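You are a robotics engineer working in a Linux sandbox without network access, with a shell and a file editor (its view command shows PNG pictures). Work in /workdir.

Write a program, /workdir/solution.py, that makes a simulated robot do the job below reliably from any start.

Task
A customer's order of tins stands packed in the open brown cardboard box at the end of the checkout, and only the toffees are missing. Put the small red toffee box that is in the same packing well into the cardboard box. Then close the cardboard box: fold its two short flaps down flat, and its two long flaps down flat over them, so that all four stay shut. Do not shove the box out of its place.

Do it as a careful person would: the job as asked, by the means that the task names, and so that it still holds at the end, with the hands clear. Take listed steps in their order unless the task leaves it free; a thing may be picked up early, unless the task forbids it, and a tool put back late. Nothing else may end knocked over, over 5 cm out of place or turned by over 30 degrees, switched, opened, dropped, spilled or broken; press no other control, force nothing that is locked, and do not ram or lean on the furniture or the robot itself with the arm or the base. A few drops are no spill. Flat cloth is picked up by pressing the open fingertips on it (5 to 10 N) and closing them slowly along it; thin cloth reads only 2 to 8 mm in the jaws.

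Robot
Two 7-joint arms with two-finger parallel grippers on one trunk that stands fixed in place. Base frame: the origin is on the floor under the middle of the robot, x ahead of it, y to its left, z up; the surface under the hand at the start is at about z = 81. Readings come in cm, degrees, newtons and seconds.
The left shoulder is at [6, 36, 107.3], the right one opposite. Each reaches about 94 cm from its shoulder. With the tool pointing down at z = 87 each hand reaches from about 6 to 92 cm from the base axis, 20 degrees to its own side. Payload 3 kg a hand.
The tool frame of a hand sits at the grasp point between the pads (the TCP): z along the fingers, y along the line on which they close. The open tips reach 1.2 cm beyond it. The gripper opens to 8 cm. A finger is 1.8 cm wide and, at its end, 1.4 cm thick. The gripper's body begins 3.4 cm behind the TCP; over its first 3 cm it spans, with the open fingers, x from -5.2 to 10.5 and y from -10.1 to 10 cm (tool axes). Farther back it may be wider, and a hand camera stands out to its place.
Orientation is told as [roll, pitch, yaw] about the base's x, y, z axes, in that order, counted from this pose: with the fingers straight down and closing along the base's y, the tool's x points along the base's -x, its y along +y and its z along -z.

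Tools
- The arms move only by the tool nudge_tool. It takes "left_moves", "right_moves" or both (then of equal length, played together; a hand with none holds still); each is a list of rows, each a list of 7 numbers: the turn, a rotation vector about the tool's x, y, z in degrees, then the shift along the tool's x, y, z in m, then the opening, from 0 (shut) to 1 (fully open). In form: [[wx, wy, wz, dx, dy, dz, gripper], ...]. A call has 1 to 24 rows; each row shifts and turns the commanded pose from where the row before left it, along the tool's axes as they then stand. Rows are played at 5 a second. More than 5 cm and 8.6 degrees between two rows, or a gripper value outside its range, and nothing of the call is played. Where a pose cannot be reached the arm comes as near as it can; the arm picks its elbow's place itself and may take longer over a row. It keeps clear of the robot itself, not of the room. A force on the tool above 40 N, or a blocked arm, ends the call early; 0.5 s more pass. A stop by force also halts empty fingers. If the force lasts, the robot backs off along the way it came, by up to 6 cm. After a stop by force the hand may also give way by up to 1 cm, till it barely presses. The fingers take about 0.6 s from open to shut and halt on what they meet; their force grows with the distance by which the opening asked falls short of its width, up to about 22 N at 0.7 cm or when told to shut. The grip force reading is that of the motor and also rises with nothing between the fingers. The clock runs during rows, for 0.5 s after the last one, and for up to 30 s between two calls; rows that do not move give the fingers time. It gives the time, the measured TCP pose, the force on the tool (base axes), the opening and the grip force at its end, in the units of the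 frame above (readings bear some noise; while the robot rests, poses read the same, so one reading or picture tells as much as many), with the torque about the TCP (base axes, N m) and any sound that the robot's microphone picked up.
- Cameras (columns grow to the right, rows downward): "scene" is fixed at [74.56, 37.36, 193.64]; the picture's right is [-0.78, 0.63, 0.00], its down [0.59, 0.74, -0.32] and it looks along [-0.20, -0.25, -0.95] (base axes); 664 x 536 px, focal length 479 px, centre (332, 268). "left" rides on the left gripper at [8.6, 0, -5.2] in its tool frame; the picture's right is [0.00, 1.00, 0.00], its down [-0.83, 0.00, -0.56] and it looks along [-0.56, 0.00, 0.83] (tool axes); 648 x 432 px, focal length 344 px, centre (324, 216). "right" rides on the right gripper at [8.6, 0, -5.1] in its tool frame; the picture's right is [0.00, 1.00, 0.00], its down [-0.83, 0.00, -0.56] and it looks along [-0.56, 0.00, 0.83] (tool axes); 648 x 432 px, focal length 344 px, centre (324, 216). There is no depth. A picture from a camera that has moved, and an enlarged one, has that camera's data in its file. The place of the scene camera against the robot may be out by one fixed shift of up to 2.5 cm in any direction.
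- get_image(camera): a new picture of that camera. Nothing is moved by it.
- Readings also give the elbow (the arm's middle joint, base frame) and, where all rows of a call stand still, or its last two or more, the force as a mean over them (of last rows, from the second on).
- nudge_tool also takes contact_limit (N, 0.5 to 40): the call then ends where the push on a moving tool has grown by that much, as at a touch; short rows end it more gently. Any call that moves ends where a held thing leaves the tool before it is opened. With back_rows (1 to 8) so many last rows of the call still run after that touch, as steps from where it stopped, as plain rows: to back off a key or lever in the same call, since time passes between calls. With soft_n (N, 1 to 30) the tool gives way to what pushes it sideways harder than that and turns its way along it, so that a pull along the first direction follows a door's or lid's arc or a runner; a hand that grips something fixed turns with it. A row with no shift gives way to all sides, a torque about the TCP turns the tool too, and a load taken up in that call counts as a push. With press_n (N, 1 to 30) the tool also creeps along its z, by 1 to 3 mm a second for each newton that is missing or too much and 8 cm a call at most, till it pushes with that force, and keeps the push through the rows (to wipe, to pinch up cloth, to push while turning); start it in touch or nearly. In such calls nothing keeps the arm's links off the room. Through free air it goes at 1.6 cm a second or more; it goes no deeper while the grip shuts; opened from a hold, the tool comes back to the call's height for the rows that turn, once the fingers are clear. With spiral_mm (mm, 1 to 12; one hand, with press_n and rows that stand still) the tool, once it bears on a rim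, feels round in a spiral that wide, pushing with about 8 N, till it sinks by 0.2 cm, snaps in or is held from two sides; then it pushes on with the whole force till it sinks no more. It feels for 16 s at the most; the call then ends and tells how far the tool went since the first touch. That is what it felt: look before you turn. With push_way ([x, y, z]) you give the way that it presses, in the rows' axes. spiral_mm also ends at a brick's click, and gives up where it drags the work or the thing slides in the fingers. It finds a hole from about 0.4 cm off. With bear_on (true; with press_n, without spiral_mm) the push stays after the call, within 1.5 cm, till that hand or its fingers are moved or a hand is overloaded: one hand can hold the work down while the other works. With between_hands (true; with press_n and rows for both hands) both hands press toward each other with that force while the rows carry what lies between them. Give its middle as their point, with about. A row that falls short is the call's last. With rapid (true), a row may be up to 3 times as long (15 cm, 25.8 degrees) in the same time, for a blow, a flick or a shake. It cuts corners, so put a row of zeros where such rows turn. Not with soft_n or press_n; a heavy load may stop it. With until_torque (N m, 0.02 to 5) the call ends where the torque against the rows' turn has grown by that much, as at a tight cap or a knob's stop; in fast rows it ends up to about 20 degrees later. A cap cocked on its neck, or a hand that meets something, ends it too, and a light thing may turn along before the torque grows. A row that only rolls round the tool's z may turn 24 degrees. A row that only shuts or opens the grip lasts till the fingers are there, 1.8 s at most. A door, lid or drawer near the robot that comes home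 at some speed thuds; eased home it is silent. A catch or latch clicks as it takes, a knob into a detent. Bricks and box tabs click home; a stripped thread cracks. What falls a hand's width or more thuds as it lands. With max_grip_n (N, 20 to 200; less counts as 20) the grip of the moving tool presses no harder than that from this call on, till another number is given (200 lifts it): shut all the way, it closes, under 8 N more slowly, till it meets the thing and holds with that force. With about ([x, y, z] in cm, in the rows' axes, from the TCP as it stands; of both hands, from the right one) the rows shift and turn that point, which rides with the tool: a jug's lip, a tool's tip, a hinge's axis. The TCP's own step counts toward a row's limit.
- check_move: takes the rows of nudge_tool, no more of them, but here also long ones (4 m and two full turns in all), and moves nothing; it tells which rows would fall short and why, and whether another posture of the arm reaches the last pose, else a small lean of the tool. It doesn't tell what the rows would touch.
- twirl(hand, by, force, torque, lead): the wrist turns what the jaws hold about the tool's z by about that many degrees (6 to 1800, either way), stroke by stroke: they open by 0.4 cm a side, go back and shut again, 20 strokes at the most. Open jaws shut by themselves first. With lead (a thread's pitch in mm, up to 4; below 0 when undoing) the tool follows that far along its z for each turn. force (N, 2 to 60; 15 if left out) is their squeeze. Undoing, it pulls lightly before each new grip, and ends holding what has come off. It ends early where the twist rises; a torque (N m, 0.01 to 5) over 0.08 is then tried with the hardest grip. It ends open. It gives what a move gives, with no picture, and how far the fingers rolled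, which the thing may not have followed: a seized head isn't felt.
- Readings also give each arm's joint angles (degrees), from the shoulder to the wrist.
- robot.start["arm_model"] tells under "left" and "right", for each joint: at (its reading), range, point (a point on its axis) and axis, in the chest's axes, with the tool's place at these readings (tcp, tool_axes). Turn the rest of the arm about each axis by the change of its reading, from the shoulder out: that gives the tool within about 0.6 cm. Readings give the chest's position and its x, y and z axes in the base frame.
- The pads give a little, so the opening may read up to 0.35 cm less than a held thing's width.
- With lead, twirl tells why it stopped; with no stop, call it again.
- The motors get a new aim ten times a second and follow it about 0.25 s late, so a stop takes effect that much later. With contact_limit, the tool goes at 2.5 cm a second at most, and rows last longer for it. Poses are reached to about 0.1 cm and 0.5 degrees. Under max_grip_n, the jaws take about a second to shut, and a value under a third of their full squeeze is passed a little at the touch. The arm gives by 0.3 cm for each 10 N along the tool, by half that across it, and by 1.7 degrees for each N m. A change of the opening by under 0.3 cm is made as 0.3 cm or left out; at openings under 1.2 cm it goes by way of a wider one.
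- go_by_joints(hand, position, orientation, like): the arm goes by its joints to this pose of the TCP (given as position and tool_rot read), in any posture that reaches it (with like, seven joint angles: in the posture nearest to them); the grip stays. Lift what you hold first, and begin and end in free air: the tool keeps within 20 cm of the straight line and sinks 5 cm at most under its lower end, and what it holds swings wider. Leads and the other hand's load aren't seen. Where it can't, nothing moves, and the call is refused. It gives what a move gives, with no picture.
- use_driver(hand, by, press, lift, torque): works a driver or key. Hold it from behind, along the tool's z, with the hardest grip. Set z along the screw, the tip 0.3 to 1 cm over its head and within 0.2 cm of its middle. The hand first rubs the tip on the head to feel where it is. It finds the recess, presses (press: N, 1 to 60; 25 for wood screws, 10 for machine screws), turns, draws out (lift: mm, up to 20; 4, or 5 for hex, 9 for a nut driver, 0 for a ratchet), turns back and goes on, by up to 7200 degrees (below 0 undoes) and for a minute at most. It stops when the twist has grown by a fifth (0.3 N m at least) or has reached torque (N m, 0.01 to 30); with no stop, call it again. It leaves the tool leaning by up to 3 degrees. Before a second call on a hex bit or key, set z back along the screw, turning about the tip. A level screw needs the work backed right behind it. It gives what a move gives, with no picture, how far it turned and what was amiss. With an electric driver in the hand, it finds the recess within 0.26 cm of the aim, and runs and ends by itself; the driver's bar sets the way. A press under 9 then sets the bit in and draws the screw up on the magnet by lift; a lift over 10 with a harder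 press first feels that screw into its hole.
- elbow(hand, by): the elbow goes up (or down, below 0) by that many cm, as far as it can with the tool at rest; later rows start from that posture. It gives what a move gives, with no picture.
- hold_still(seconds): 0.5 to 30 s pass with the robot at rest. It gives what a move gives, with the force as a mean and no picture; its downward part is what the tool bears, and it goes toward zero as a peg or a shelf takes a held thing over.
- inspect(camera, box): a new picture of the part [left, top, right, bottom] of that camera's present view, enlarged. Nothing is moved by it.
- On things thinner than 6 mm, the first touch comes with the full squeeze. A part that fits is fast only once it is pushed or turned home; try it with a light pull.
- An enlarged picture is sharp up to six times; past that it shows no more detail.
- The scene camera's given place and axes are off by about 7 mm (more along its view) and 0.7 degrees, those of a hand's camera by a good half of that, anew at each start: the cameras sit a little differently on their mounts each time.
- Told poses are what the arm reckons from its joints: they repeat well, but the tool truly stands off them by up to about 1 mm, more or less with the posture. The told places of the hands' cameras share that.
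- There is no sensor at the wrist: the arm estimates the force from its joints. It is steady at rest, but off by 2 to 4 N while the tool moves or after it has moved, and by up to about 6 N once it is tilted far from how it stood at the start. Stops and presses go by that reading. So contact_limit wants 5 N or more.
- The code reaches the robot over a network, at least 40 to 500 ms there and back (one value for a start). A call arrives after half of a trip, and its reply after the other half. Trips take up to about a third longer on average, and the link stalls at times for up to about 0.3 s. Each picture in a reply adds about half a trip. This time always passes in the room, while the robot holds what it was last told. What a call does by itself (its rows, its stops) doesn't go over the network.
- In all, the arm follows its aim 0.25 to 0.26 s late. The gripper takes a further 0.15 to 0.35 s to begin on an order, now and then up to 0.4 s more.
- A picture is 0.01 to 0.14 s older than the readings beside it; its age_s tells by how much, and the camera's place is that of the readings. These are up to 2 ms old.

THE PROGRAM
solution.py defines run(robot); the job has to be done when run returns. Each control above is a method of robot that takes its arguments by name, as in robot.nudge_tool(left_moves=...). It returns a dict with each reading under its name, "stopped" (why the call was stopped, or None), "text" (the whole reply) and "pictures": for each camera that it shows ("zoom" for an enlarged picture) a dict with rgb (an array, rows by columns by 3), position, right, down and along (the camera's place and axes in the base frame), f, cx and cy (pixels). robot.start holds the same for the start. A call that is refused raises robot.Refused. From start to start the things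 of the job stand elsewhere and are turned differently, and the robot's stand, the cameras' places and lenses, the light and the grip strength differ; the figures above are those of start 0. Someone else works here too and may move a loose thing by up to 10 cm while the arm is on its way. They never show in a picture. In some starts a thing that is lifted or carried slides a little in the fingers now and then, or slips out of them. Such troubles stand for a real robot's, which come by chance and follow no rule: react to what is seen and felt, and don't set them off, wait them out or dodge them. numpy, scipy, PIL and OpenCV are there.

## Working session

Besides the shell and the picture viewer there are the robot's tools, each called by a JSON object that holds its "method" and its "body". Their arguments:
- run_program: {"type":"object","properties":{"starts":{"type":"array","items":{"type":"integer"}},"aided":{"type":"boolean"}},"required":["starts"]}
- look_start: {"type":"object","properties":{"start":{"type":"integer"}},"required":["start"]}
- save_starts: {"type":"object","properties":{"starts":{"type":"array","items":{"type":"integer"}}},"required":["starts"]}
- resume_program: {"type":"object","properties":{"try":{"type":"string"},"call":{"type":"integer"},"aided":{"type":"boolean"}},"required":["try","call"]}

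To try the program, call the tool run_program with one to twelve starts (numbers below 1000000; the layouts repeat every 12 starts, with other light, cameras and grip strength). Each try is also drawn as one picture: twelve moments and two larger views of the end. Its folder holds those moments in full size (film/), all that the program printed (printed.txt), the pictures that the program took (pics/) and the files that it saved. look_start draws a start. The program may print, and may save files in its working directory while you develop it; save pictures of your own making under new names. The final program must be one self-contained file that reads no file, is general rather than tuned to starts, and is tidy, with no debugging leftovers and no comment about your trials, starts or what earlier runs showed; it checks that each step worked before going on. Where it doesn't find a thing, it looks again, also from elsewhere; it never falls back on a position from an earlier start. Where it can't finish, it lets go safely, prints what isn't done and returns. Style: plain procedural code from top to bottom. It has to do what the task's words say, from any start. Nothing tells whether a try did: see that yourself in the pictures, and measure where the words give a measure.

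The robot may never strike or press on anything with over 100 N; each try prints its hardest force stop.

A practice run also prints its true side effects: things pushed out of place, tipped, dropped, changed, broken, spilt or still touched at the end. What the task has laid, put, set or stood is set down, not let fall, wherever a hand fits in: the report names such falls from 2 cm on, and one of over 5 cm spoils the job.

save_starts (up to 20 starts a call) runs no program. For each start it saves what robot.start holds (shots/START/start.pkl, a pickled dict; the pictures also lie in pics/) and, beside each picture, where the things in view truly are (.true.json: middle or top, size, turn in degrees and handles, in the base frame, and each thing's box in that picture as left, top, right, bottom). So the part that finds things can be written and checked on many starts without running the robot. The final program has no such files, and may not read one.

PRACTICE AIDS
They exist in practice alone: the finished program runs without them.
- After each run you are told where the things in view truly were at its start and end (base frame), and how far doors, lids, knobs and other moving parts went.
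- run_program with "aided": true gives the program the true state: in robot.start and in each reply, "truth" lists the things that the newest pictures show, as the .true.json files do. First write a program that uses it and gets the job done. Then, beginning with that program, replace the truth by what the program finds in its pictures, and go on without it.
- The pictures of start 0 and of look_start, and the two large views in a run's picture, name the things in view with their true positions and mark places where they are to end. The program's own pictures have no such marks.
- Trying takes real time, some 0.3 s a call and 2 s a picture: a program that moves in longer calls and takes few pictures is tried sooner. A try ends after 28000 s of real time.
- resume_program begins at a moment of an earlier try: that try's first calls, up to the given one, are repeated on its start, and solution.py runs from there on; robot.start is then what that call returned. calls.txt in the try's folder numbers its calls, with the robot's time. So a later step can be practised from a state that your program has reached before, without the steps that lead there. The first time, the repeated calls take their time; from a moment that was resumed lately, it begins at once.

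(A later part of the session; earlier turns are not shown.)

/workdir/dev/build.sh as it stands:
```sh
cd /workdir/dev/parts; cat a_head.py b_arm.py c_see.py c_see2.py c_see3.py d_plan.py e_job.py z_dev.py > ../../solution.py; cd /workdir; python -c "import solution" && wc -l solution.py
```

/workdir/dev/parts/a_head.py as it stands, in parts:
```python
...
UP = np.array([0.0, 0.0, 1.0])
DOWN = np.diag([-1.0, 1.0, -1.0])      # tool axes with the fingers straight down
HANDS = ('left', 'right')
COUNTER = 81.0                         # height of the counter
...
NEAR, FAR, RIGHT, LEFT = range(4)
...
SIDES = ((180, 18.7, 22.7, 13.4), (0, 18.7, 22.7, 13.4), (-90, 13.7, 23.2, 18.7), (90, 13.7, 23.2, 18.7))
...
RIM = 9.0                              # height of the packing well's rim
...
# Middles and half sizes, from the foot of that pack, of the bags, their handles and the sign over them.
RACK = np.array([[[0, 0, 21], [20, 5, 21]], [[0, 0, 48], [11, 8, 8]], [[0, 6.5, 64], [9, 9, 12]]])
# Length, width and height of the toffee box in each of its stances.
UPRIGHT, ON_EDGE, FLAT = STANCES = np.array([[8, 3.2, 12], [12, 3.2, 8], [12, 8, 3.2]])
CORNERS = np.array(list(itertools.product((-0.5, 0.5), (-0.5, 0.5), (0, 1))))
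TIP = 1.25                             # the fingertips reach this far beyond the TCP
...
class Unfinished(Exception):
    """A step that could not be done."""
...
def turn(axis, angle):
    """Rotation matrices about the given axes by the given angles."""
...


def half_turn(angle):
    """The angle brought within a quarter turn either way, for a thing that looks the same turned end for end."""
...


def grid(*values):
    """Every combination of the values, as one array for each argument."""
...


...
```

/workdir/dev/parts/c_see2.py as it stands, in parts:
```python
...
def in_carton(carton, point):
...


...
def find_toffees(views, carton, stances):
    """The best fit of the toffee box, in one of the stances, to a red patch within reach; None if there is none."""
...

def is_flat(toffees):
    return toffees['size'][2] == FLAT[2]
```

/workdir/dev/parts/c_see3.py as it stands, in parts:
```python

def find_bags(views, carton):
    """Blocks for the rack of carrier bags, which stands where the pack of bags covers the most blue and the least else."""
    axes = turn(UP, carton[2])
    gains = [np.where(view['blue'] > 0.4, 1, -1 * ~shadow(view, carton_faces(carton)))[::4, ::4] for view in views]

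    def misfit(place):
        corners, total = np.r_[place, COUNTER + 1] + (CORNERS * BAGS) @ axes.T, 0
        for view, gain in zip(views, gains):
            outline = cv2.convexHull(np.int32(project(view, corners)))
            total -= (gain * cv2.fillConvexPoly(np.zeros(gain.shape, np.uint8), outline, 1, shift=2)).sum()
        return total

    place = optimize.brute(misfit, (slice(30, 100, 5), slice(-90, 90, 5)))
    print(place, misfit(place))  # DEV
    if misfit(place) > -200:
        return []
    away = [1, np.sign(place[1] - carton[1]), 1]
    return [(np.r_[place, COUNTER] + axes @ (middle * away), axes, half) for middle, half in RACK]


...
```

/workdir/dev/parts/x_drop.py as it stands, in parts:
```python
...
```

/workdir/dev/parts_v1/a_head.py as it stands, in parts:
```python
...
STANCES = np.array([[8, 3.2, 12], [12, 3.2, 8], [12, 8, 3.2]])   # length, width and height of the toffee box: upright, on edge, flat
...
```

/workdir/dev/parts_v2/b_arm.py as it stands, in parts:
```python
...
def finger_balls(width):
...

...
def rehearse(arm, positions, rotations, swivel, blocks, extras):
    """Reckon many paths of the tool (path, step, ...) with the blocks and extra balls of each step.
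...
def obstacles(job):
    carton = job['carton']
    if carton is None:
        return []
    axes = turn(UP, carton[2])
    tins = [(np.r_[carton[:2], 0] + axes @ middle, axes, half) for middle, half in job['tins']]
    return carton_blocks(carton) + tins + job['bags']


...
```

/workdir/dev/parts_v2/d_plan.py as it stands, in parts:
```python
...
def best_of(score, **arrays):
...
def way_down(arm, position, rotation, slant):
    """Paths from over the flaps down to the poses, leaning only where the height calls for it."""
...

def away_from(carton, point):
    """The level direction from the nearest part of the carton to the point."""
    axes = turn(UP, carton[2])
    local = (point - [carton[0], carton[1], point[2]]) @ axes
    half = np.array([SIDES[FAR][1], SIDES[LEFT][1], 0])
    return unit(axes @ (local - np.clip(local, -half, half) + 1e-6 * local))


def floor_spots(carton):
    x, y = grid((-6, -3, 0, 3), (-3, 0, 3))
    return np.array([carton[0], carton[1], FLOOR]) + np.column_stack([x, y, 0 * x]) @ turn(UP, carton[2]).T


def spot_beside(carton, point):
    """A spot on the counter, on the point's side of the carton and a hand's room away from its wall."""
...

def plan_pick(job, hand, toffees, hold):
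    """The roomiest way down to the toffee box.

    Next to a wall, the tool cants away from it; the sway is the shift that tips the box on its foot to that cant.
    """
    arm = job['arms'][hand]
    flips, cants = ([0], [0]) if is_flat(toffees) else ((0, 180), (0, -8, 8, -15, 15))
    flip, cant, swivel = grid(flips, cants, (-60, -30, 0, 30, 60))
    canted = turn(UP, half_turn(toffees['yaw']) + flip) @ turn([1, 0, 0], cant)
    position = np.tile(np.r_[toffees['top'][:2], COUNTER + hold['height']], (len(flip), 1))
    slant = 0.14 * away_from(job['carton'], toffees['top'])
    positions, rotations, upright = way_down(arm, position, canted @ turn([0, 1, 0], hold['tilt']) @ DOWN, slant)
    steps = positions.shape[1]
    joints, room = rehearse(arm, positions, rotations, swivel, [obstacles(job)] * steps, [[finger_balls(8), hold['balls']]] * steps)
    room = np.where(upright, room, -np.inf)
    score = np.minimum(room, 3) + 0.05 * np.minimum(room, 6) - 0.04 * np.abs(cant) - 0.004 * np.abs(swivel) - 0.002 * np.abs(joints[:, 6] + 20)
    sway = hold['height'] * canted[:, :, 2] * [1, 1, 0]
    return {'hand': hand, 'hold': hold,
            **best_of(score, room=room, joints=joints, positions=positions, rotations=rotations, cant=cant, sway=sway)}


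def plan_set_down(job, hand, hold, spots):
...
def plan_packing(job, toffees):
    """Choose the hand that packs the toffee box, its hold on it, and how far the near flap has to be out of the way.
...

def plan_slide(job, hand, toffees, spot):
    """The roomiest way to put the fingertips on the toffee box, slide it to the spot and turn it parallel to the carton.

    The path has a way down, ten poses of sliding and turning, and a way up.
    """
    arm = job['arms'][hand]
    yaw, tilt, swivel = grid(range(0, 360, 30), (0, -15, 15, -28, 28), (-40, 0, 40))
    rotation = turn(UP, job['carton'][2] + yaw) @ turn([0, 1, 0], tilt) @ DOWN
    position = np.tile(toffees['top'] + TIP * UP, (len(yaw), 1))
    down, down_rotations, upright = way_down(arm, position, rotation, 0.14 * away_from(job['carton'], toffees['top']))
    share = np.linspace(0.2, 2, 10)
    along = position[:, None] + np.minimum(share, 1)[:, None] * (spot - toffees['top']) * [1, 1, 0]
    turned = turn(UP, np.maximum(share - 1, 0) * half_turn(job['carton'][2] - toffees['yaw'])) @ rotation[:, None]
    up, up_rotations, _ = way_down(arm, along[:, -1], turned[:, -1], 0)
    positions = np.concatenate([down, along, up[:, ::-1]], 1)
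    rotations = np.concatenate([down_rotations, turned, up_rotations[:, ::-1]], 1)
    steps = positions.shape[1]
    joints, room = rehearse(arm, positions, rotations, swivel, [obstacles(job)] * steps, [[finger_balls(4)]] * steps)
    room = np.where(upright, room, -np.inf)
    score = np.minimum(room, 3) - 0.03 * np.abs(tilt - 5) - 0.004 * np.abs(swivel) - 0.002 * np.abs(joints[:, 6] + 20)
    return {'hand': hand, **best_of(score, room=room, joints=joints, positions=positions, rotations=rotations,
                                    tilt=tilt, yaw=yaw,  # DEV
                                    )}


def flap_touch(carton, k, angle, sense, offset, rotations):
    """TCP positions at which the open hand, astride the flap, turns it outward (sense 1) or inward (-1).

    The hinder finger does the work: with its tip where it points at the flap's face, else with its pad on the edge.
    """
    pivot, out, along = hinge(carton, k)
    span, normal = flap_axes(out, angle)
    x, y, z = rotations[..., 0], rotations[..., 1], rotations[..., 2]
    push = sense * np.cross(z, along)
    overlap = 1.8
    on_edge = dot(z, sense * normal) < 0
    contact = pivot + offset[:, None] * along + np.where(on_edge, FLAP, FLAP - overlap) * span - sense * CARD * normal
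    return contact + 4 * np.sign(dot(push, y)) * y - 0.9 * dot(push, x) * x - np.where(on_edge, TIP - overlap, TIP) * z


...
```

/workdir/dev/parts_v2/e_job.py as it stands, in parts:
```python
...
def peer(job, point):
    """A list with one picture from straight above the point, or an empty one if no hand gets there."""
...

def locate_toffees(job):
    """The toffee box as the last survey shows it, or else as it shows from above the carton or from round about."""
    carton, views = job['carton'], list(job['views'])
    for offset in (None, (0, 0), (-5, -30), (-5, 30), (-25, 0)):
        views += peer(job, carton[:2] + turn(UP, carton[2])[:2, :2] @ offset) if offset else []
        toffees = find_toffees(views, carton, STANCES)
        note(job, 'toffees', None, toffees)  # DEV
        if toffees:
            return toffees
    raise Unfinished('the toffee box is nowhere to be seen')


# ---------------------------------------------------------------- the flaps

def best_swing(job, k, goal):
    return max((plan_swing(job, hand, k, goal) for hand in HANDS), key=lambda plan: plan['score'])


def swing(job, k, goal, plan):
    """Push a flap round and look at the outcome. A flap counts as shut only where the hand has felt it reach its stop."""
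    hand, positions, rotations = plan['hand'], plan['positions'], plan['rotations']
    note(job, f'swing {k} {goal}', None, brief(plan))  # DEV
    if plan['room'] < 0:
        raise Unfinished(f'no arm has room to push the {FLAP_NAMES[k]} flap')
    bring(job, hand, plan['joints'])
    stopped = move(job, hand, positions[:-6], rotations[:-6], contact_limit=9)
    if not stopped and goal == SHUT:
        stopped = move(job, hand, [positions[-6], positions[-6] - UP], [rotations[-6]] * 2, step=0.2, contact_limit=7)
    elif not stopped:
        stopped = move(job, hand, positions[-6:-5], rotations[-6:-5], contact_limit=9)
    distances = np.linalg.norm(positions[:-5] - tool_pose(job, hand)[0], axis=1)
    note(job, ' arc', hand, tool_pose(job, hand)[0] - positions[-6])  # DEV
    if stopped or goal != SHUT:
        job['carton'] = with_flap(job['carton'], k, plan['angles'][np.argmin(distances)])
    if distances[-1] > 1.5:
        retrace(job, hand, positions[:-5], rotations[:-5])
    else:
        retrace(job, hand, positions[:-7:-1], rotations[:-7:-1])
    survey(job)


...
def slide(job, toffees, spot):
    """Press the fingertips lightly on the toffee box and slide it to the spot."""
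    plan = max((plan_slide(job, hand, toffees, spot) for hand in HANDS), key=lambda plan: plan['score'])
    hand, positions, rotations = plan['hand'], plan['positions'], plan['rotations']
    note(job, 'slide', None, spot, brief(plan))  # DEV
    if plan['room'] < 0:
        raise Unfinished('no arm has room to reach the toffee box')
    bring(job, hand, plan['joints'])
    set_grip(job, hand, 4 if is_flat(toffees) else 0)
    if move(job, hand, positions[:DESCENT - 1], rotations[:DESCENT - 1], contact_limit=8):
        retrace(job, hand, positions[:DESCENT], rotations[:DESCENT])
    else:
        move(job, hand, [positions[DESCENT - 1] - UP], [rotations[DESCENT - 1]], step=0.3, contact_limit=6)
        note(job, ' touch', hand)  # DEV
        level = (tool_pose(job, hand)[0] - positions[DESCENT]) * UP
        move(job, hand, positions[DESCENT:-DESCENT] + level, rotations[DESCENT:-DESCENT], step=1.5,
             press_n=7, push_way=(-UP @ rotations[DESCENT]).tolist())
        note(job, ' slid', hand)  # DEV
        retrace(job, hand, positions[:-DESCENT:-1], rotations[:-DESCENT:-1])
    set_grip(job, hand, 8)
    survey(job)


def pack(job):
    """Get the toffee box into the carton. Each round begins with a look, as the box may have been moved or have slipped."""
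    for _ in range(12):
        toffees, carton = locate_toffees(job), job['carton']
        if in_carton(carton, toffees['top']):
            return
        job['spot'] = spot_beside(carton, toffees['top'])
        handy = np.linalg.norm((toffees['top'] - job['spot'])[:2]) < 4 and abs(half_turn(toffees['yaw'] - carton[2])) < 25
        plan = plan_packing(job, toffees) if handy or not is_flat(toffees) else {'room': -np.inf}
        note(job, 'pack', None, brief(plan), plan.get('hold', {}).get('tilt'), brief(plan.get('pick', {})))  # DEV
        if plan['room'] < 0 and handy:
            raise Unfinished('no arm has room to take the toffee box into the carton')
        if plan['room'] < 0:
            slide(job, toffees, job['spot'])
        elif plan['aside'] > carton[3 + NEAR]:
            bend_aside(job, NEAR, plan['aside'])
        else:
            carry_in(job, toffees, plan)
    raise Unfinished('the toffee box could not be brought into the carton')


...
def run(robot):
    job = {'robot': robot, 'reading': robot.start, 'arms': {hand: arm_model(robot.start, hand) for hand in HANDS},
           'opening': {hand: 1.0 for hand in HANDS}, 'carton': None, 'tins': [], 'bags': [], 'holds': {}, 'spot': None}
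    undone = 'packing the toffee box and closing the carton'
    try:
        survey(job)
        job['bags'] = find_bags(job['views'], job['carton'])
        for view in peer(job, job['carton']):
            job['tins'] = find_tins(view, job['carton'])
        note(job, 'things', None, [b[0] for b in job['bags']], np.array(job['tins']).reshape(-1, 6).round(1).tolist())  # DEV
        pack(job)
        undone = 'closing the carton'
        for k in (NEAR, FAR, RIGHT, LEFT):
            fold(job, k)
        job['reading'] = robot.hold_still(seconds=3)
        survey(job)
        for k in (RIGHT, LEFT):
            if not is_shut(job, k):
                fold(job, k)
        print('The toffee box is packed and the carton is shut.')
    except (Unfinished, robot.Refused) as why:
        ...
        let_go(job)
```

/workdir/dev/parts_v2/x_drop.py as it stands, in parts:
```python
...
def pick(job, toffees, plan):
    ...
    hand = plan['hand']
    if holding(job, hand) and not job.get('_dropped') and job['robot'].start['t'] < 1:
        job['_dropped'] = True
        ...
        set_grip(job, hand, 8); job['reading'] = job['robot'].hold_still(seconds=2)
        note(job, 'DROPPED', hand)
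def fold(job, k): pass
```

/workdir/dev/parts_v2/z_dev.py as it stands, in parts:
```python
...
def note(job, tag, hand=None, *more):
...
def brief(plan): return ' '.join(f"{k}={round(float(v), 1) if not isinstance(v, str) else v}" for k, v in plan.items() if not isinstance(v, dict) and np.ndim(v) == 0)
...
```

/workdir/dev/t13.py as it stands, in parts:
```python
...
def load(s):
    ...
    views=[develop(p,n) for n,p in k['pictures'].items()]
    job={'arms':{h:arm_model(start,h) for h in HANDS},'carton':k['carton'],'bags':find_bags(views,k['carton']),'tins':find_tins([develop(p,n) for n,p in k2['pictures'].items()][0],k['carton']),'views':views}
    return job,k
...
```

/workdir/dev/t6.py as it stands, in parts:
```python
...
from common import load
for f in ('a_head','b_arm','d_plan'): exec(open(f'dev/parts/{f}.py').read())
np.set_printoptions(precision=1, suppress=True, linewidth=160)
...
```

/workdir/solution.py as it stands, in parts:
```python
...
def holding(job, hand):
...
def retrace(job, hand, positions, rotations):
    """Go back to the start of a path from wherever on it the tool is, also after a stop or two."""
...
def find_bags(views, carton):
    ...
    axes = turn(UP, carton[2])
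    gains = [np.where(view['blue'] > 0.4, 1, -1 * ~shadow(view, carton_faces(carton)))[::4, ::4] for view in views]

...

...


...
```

View /workdir/dev/a.png

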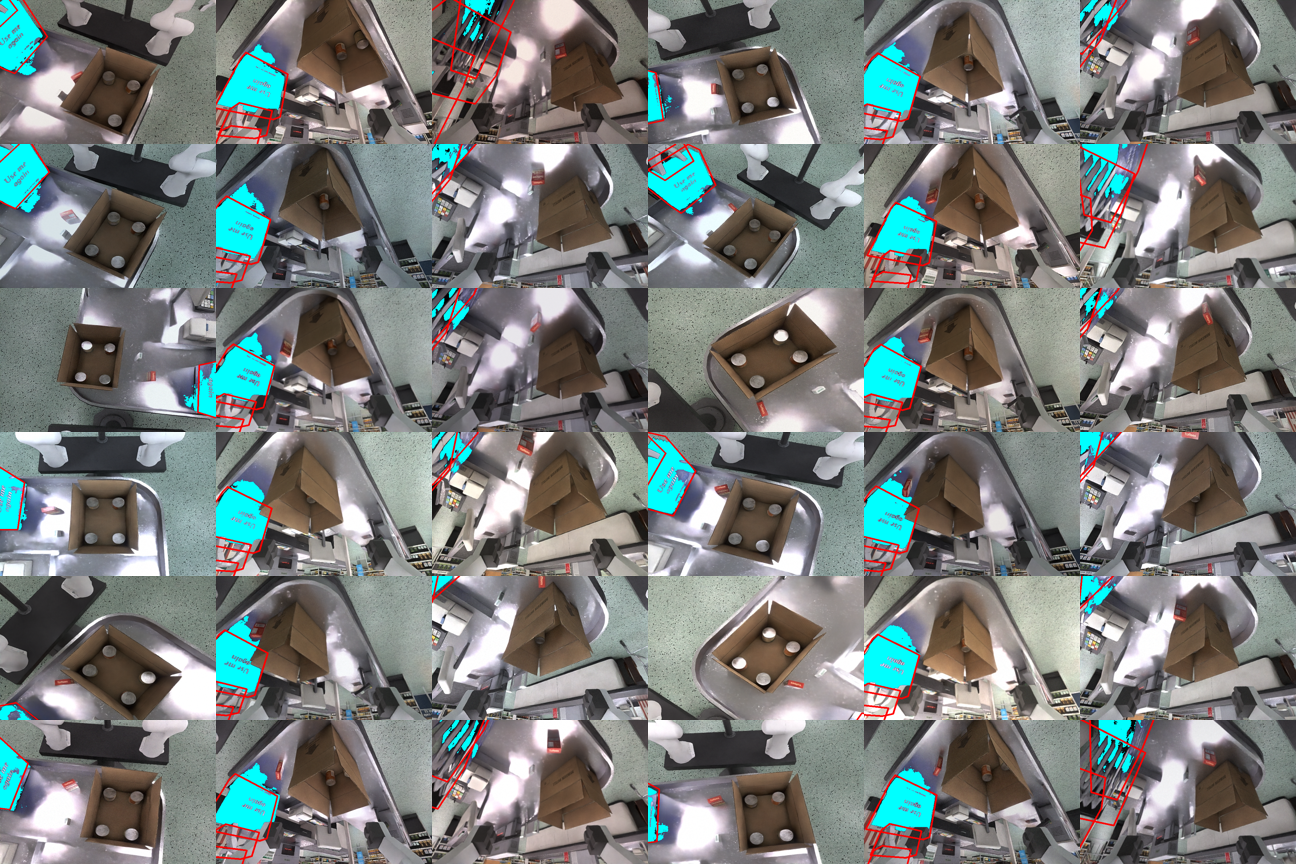

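```bash
cd /workdir && for v in "0.4 -0.5" "0.4 -0.3" "0.3 -0.5" "0.3 -0.3" "0.35 -0.2"; do set -- $v; bash dev/build.sh >/dev/null; sed -i "s/np.where(view\['blue'\] > 0.4, 1, -1 \*/np.where(view['blue'] > $1, 1, $2 */" solution.py; echo "$v"; python dev/t20.py | grep runs | sed -E 's/.*start[0-9]+ //; s/ +/ /g' | tr -d '\n'; echo; done
```

```text
0.4 -0.5
[-0.6 -4.7][-1.8 -0.1][ 0.6 -0.9][-0.2 0.5][ 1.1 -0.6][ 0.6 -1.1][ 0.2 -0.6][-1.1 0.6][ 5.5 -17.6][-0.3 -0.4][0.2 0.9][-1. 1.2][ 0.5 -4.8][-0.4 -0.5][ 1. -1.2][-0.5 1.3][ 0.3 -0.8][ 0.8 -0.9][-0.7 -1. ][ 0.7 -0.6][ 1.6 -1.5][ 0.5 -1. ][0.4 0.4][-1.2 0.8]
0.4 -0.3
[-0.7 -4.7][-1.7 0.2][-0.2 0.1][-0.1 1.9][ 0.9 -0.2][ 1. -0.5][ 0.3 -0.6][-1. 0.6][-0.2 -0.4][-0.8 0. ][0.1 1.1][-1.1 1.3][ 0.5 -4.7][-0.5 -0.3][ 0.8 -0.6][-0.6 1. ][-0.3 0. ][ 0.6 -0. ][-0.8 -0.3][ 0.8 -0.6][ 1.6 -1.5][ 0.3 -0.8][0.7 0.8][-1.4 1. ]
0.3 -0.5
[-0.7 -4.8][-1.4 0.3][-0.6 0.4][-0.1 2.1][ 0.9 -0.2][ 0.9 -0.1][ 0.2 -0.5][-1. 0.7][ 4.8 -14.9][-0.5 -0.1][-0.4 2.5][-0.6 1.5][ 0.5 -4.7][-0.6 0.1][ 1.2 -0.7][-0.7 1.2][-0.4 0.3][0.7 0.1][-0.6 -0.2][ 0.4 -0.3][ 1.5 -1.4][ 0.3 -0.8][0.2 3. ][-0.4 1.2]
0.3 -0.3
[-1.4 -4.8][-2.5 1.8][ 0.4 -0. ][-0.2 2. ][0.3 0.6][0.7 0.3][0.1 0.4][-1. 0.7][-0.3 -0.2][-0.7 0.1][0.1 2.9][-1.5 1.3][ 0.5 -4.7][0.2 6.7][1.2 3.2][-0.6 1.3][-2.5 6.7][0.6 0.3][-0.7 2.2][ 0.6 -0.2][ 1.4 -1.2][ 0.2 -0.5][0.3 3. ][-1.2 1.1]
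0.35 -0.2
[-1.6 -5. ][-2. 1.2][-0.1 1.6][-0.1 1.9][0.7 1.8][0.9 2.2][-0.2 3.1][-1.1 0.7][-0.3 -0.4][-0.2 1. ][0.2 2.9][-0.6 1.4][ 0.5 -4.7][-0. 6.5][1.2 3.6][-0.5 0.9][-2.6 6.7][0.4 0.3][-0.4 1.9][ 0.8 -0.3][ 1.4 -1.2][0.1 0. ][0.5 1.2][-1.3 1. ]
```

```bash
cd /workdir && python - <<'E'
def sub(p,a,b):
    p='dev/parts/'+p; s=open(p).read(); assert s.count(a)==1,(p,a,s.count(a)); open(p,'w').write(s.replace(a,b))
def between(p,a,b,new):
    s=open('dev/parts/'+p).read(); sub(p,s[s.index(a):s.index(b)],new)
sub('c_see3.py','1, -1 * ~shadow','1, -0.25 * ~shadow')
sub('c_see3.py','    print(place, misfit(place))  # DEV\n','')
sub('a_head.py','[[[0, 0, 21], [20, 5, 21]], [[0, 0, 48], [11, 8, 8]], [[0, 6.5, 64], [9, 9, 12]]]','[[[0, 0, 21], [21, 5.5, 21]], [[0, 0, 48], [12, 9, 8]], [[0, 6.5, 64], [10, 10, 12]]]')
sub('b_arm.py',"tins + job['bags']","tins + job['rack'] + job['rims']")
between('d_plan.py','def plan_slide(','def flap_touch(','''def plan_slide(job, hand, toffees, spot):
    """The roomiest way to put the fingertips on the toffee box and slide it along the carton, then across to the spot.

    The path has a way down, the poses of sliding, and a way up.
    """
    arm, axes = job['arms'][hand], turn(UP, job['carton'][2])
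    yaw, tilt, swivel = grid(range(0, 360, 30), (0, -15, 15, -28, 28), (-40, 0, 40))
    rotation = axes @ turn(UP, yaw) @ turn([0, 1, 0], tilt) @ DOWN
    position = np.tile(toffees['top'] + TIP * UP, (len(yaw), 1))
    down, down_rotations, upright = way_down(arm, position, rotation, 0.14 * away_from(job['carton'], toffees['top']))
    shares = np.clip(np.linspace(0.25, 2, 8)[:, None] - [0, 1, 2], 0, 1)
    along = position[:, None] + shares * ((spot - toffees['top']) @ axes) @ axes.T
    up, up_rotations, _ = way_down(arm, along[:, -1], rotation, 0)
    positions = np.concatenate([down, along, up[:, ::-1]], 1)
    rotations = np.concatenate([down_rotations, np.repeat(rotation[:, None], len(shares), 1), up_rotations[:, ::-1]], 1)
    steps = positions.shape[1]
    joints, room = rehearse(arm, positions, rotations, swivel, [obstacles(job)] * steps, [[finger_balls(4)]] * steps)
    room = np.where(upright, room, -np.inf)
    score = np.minimum(room, 3) - 0.03 * np.abs(tilt - 5) - 0.004 * np.abs(swivel) - 0.002 * np.abs(joints[:, 6] + 20)
    return {'hand': hand, **best_of(score, room=room, joints=joints, positions=positions, rotations=rotations)}


''')
sub('d_plan.py','''positions=positions, rotations=rotations,
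                                    lean=lean, offset=offset, roll=roll, swivel=swivel,  # DEV
                                    )}''','positions=positions, rotations=rotations)}')
sub('d_plan.py','''    flips, cants = ([0], [0]) if is_flat(toffees) else ((0, 180), (0, -8, 8, -15, 15))
    flip, cant, swivel = grid(flips, cants, (-60, -30, 0, 30, 60))
''','''    flip, cant, swivel = grid((0, 180), [0] if is_flat(toffees) else (0, -8, 8, -15, 15), (-60, -30, 0, 30, 60))
''')
sub('d_plan.py','def plan_pick(','''def rims(carton, toffees, slack):
    """Blocks for the near and far rim of the packing well, taken to be just this far beyond what is seen to lie in it."""
    axes, middle = turn(UP, carton[2]), np.r_[carton[:2], COUNTER]
    corners = (toffees['top'] + (CORNERS * toffees['size']) @ turn(UP, toffees['yaw']).T - middle) @ axes[:, 0]
    return [(middle + side * (max(*side * corners, SIDES[FAR][1] + 5) + slack + 10) * axes[:, 0], axes, np.array([10, 80, RIM]))
            for side in (-1, 1) if has_fallen(toffees)]


def plan_pick(''')
sub('c_see2.py','def is_flat(','''def has_fallen(toffees):
    return toffees['size'][2] < UPRIGHT[2]


def is_flat(''')
between('e_job.py','def locate_toffees(','# ---------------------------------------------------------------- the flaps','''def locate_toffees(job):
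    """The toffee box as the last survey shows it, or else as it shows from above the carton or from round about.

    One that is still outside after a try to pick it up gets a second look, from straight above.
    """
    carton, views = job['carton'], list(job['views'])
    for offset in (None, (0, 0), (-5, -30), (-5, 30), (-25, 0)):
        views += peer(job, carton[:2] + turn(UP, carton[2])[:2, :2] @ offset) if offset else []
        toffees = find_toffees(views, carton, STANCES)
        if toffees and job['holds'] and not in_carton(carton, toffees['top']):
            note(job, 'first look', None, toffees)  # DEV
            toffees = find_toffees(views + peer(job, toffees['top']), carton, STANCES) or toffees
        note(job, 'toffees', None, toffees)  # DEV
        if toffees:
            return toffees
    raise Unfinished('the toffee box is nowhere to be seen')


''')
sub('e_job.py','''    plan = max((plan_slide(job, hand, toffees, spot) for hand in HANDS), key=lambda plan: plan['score'])
''','''    for slack in (0, 4, 8, 16):
        job['rims'] = rims(job['carton'], toffees, slack)
        plan = max((plan_slide(job, hand, toffees, spot) for hand in HANDS), key=lambda plan: plan['score'])
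        if plan['room'] > 0.5:
            break
''')
sub('e_job.py',"note(job, 'slide', None, spot, brief(plan))","note(job, 'slide', None, spot, slack, brief(plan))")
sub('e_job.py',"step=1.5,\n             press_n=7","step=0.7,\n             press_n=7")
sub('e_job.py','''        job['spot'] = spot_beside(carton, toffees['top'])
        handy = np.linalg.norm((toffees['top'] - job['spot'])[:2]) < 4 and abs(half_turn(toffees['yaw'] - carton[2])) < 25
''','''        job['spot'], job['rims'] = spot_beside(carton, toffees['top']), rims(carton, toffees, 0)
        handy = np.linalg.norm((toffees['top'] - job['spot'])[:2]) < 4
''')
sub('e_job.py',"'tins': [], 'bags': [], 'holds'","'tins': [], 'rack': [], 'rims': [], 'holds'")
sub('e_job.py',"job['bags'] = find_bags(","job['rack'] = find_rack(")
sub('e_job.py',"for b in job['bags']]","for b in job['rack']]")
sub('c_see3.py',"def find_bags(","def find_rack(")
E
sed -i "s/'bags':find_bags(views,k\['carton'\])/'rims':[],'rack':find_rack(views,k['carton'])/" dev/t13.py
bash dev/build.sh; cat > dev/t21.py <<'E'
import sys; sys.path.insert(0,'/workdir/dev')
from t13 import *
from multiprocessing import Pool
def one(s):
    job,k=load(s); out=[]; c=job['carton']; t=k['toffee']
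    p=plan_packing(job,{'top':np.r_[t['centre'][:2],93],'yaw':t['yaw'],'size':UPRIGHT})
    out.append(f"{s} {brief(p)} rack {job['rack'][0][0]}")
    c[3]=p['aside']
    spot=spot_beside(c,np.array(t['centre']))
    for x in (-28,-18,-5,8,15):
        row=[]
        for y in (-18.5,-25,-35,-45):
            tf={'top':np.r_[c[:2],84.2]+turn(UP,c[2])@[x,y,0],'yaw':c[2]+(90 if x<-25 else 0),'size':FLAT}
            for slack in (0,4,8,16):
                job['rims']=rims(c,tf,slack)
                q=max((plan_slide(job,h,tf,spot) for h in HANDS),key=lambda p:p['score'])
                if q['room']>0.5: break
            row.append(f"{q['room']:5.1f}{q['hand'][0]}{slack:<2d}")
        out.append(f"   x={x:3d} "+' '.join(row))
    return '\n'.join(out)
if __name__=='__main__':
    with Pool(2) as p:
        for l in p.imap(one,[48,50,51,53,54,55,56,59]): print(l,flush=True)
E
time OMP_NUM_THREADS=1 python dev/t21.py
```

```text
1177 solution.py
48 hand=left aside=7.0 room=2.2 score=2.2 rack [ 57.9 -46.6 102. ]
   x=-28   1.8r8    0.8r0    2.6r0    2.7r0 
   x=-18   0.7r4    2.2r0    2.9r0    2.9r0 
   x= -5   2.0r0    3.6r0    6.1r0    6.1r0 
   x=  8   2.0r0    2.6r0    4.9r0    5.2r0 
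   x= 15  -3.2l16   3.3r0    3.4r0    3.2r0 
50 hand=left aside=7.0 room=2.7 score=2.6 rack [ 48.3 -57.1 102. ]
   x=-28   1.3r8    0.8r0    2.6r0    2.7r0 
   x=-18   0.7r4    2.2r0    2.9r0    2.9r0 
   x= -5   2.0r0    3.5r0    6.1r0    5.8r0 
   x=  8   0.5r0    4.7r0    6.1r0    4.3r0 
   x= 15   0.7r0    2.6r0    3.2r0    3.2r0 
51 hand=left aside=7.0 room=2.5 score=2.4 rack [ 62.5 -53.6 102. ]
   x=-28   1.7r8    0.8r0    2.6r0    2.0r0 
   x=-18   0.7r4    2.2r0    2.9r0    2.2r0 
   x= -5   2.0r0    3.8r0    5.0r0    5.1r0 
   x=  8   2.0r0    3.1r0    5.0r0    5.1r0 
   x= 15   0.7r0    3.1r0    3.8r0    3.8r0 
53 hand=left aside=36.0 room=3.0 score=2.6 rack [ 50.6 -58.6 102. ]
   x=-28   0.5r8    3.3r4    2.6r0    1.7r4 
   x=-18   0.7r4    2.2r0    2.9r0    0.9r0 
   x= -5   1.7r0    4.3r0    5.9r0    3.5r0 
   x=  8   0.5r0    3.6r0    5.8r0    3.0r0 
   x= 15   0.5r4    2.6r0    3.2r0    3.2r0 
54 hand=right aside=36.0 room=3.0 score=2.6 rack [ 50.6 -57.5 102. ]
   x=-28  -1.0r16   2.1r4    1.9r0   -2.0r16
   x=-18   0.0r16   2.2r0    1.4r0   -2.0r16
   x= -5   0.8r0    4.3r0    3.8r0   -3.0r16
   x=  8   0.0r16   3.6r0    3.8r0   -1.4r16
   x= 15  -0.2r16   1.1r0    2.9r0    0.9r0 
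55 hand=right aside=36.0 room=3.0 score=2.6 rack [ 50.3 -60.8 102. ]
   x=-28  -1.0r16   1.7r4    1.4r0   -3.0r16
   x=-18  -0.5r16   1.9r0    1.1r0   -3.0r16
   x= -5   0.3r16   3.0r0    3.1r0   -3.0r16
   x=  8  -0.6r16   3.0r0    3.1r0   -3.1r16
   x= 15  -0.6r16   0.6r0    3.2r0   -0.4r16
56 hand=right aside=36.0 room=2.3 score=2.0 rack [ 46.2 -64.  102. ]
   x=-28  -1.6r16   1.4r4    0.4r16  -3.1r16
   x=-18  -0.5r16   1.5r0    1.0r4   -3.3r16
   x= -5  -0.3r16   2.3r0    2.2r0   -3.3r16
   x=  8  -0.3r16   2.3r0    2.6r0   -3.2r16
   x= 15  -0.7r16   0.5r0    2.6r0   -1.4r16
59 hand=left aside=7.0 room=2.7 score=2.6 rack [ 60.1 -48.9 102. ]
   x=-28   1.8r8    0.8r0    2.6r0    2.7r0 
   x=-18   0.7r4    2.2r0    2.9r0    2.9r0 
   x= -5   1.3r0    4.3r0    6.1r0    4.3r0 
   x=  8   1.5r0    3.3r0    6.1r0    3.8r0 
   x= 15  -2.7r16   3.3r0    3.8r0    3.0r0 
real	0m57.748s
user	1m53.852s
sys	0m0.156s
```

```bash
cd /workdir && cat > dev/ed.py <<'E'
def sub(p,a,b):
    p='/workdir/dev/parts/'+p; s=open(p).read(); assert s.count(a)==1,(p,a,s.count(a)); open(p,'w').write(s.replace(a,b))
def between(p,a,b,new):
    s=open('/workdir/dev/parts/'+p).read(); sub(p,s[s.index(a):s.index(b,s.index(a))],new)
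E
PYTHONPATH=dev python - <<'E'
from ed import *
between('d_plan.py','def away_from(','def floor_spots(','')
sub('d_plan.py','def rims(','''def toward_room(carton, point):
    """The direction across the carton from the point to the roomy spot; it shrinks to nothing abreast of that spot."""
    across = turn(UP, carton[2])[:, 1]
    return np.clip((spot_beside(carton, point) - point) @ across / 5, -1, 1) * across


def rims(''')
sub('d_plan.py',"slant = 0.14 * away_from(job['carton'], toffees['top'])","slant = 0.14 * toward_room(job['carton'], toffees['top'])")
sub('d_plan.py',"""    position = np.tile(toffees['top'] + TIP * UP, (len(yaw), 1))
    down, down_rotations, upright = way_down(arm, position, rotation, 0.14 * away_from(job['carton'], toffees['top']))
""","""    roomward = toward_room(job['carton'], toffees['top'])
    position = np.tile(toffees['top'] + TIP * UP + 2.4 * is_flat(toffees) * roomward, (len(yaw), 1))
    down, down_rotations, upright = way_down(arm, position, rotation, 0.14 * roomward)
""")
E
bash dev/build.sh; time OMP_NUM_THREADS=1 python dev/t21.py
```

```text
1176 solution.py
48 hand=left aside=7.0 room=2.2 score=2.2 rack [ 57.9 -46.6 102. ]
   x=-28   3.1r8    2.8r0    2.8r0    2.7r0 
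   x=-18   2.2r4    2.9r0    2.9r0    2.7r0 
   x= -5   3.1r0    5.6r0    5.7r0    3.8r0 
   x=  8   3.1r0    4.2r0    4.1r0    3.3r0 
   x= 15  -0.8r16   3.8r0    3.8r0    2.8r0 
50 hand=left aside=7.0 room=2.7 score=2.6 rack [ 48.3 -57.1 102. ]
   x=-28   3.1r8    2.8r0    2.8r0    2.7r0 
   x=-18   2.2r4    2.9r0    2.9r0    2.7r0 
   x= -5   3.0r0    5.5r0    5.5r0    3.8r0 
   x=  8   3.1r0    4.2r0    4.1r0    3.8r0 
   x= 15   0.9r0    3.2r0    3.1r0    2.8r0 
51 hand=left aside=7.0 room=2.5 score=2.4 rack [ 62.5 -53.6 102. ]
   x=-28   3.1r8    2.8r0    2.8r0    2.2r0 
   x=-18   2.2r4    2.9r0    2.9r0    2.7r0 
   x= -5   2.9r0    3.2r0    3.2r0    3.0r0 
   x=  8   2.8r0    4.2r0    3.3r0    3.1r0 
   x= 15   0.7r0    3.8r0    3.8r0    3.8r0 
53 hand=left aside=36.0 room=3.0 score=2.6 rack [ 50.6 -58.6 102. ]
   x=-28   1.9r8    2.2r0    2.7r0    2.6r0 
   x=-18   1.6r4    2.4r0    2.8r0    2.7r0 
   x= -5   2.9r0    4.2r0    4.1r0    3.8r0 
   x=  8   2.5r0    3.3r0    4.1r0    3.8r0 
   x= 15   2.4r4    3.0r0    3.1r0    2.7r0 
54 hand=right aside=36.0 room=3.0 score=2.6 rack [ 50.6 -57.5 102. ]
   x=-28   1.3r8    1.3r0    1.4r0    1.0r0 
   x=-18   1.6r8    2.2r0    2.2r0    1.0r0 
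   x= -5   1.1r0    3.2r0    3.4r0    2.5r0 
   x=  8   1.6r0    3.9r0    3.4r0    2.5r0 
   x= 15   1.2r4    2.9r0    3.3r0    2.5r0 
55 hand=right aside=36.0 room=3.0 score=2.6 rack [ 50.3 -60.8 102. ]
   x=-28   1.2r8    1.0r0    1.1r0   -0.5r16
   x=-18   1.6r8    2.2r0    2.2r0    1.0r4 
   x= -5   0.6r0    3.4r0    4.1r0    1.3r0 
   x=  8   0.8r0    3.4r0    2.9r0    1.3r0 
   x= 15   0.5r4    2.9r0    3.0r0    1.3r0 
56 hand=right aside=36.0 room=2.3 score=2.0 rack [ 46.2 -64.  102. ]
   x=-28  -1.1r16   1.7r4    0.5r0   -2.9r16
   x=-18  -0.1r16   1.7r0    2.2r0    0.7r4 
   x= -5  -1.0r16   2.9r0    3.7r0    0.7r0 
   x=  8  -0.3r16   3.0r0    3.7r0    0.6r0 
   x= 15  -0.4r16   1.9r0    2.3r0    0.6r4 
59 hand=left aside=7.0 room=2.7 score=2.6 rack [ 60.1 -48.9 102. ]
   x=-28   2.7r8    2.8r0    2.8r0    2.7r0 
   x=-18   2.2r4    2.9r0    2.9r0    2.7r0 
   x= -5   2.9r0    4.2r0    4.1r0    3.8r0 
   x=  8   3.5r0    3.6r0    4.1r0    3.8r0 
   x= 15  -0.8r16   4.5r0    3.8r0    3.6r0 
real	0m57.863s
user	1m52.862s
sys	0m0.158s
```

```bash
cd /workdir && PYTHONPATH=dev python - <<'E'
from ed import *
sub('e_job.py',"""    if plan['room'] < 0:
        raise Unfinished('no arm has room to reach""","""    if plan['room'] < -1:
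        raise Unfinished('no arm has room to reach""")
sub('x_drop.py',"        note(job, 'DROPPED', hand)\n","        note(job, 'DROPPED', hand)\n        retrace(job, hand, plan['positions'], plan['rotations'])\n")
sub('x_drop.py',"    if holding(job, hand) and not","    if job['opening'][hand] == 0 and not holding(job, hand): job['_dropped'] = True\n    if holding(job, hand) and not")
E
bash dev/build.sh; cat dev/parts/x_drop.py >> solution.py; sed -i 's/for _ in range(12):/for _ in range(8):/' solution.py
```

```text
1176 solution.py
```

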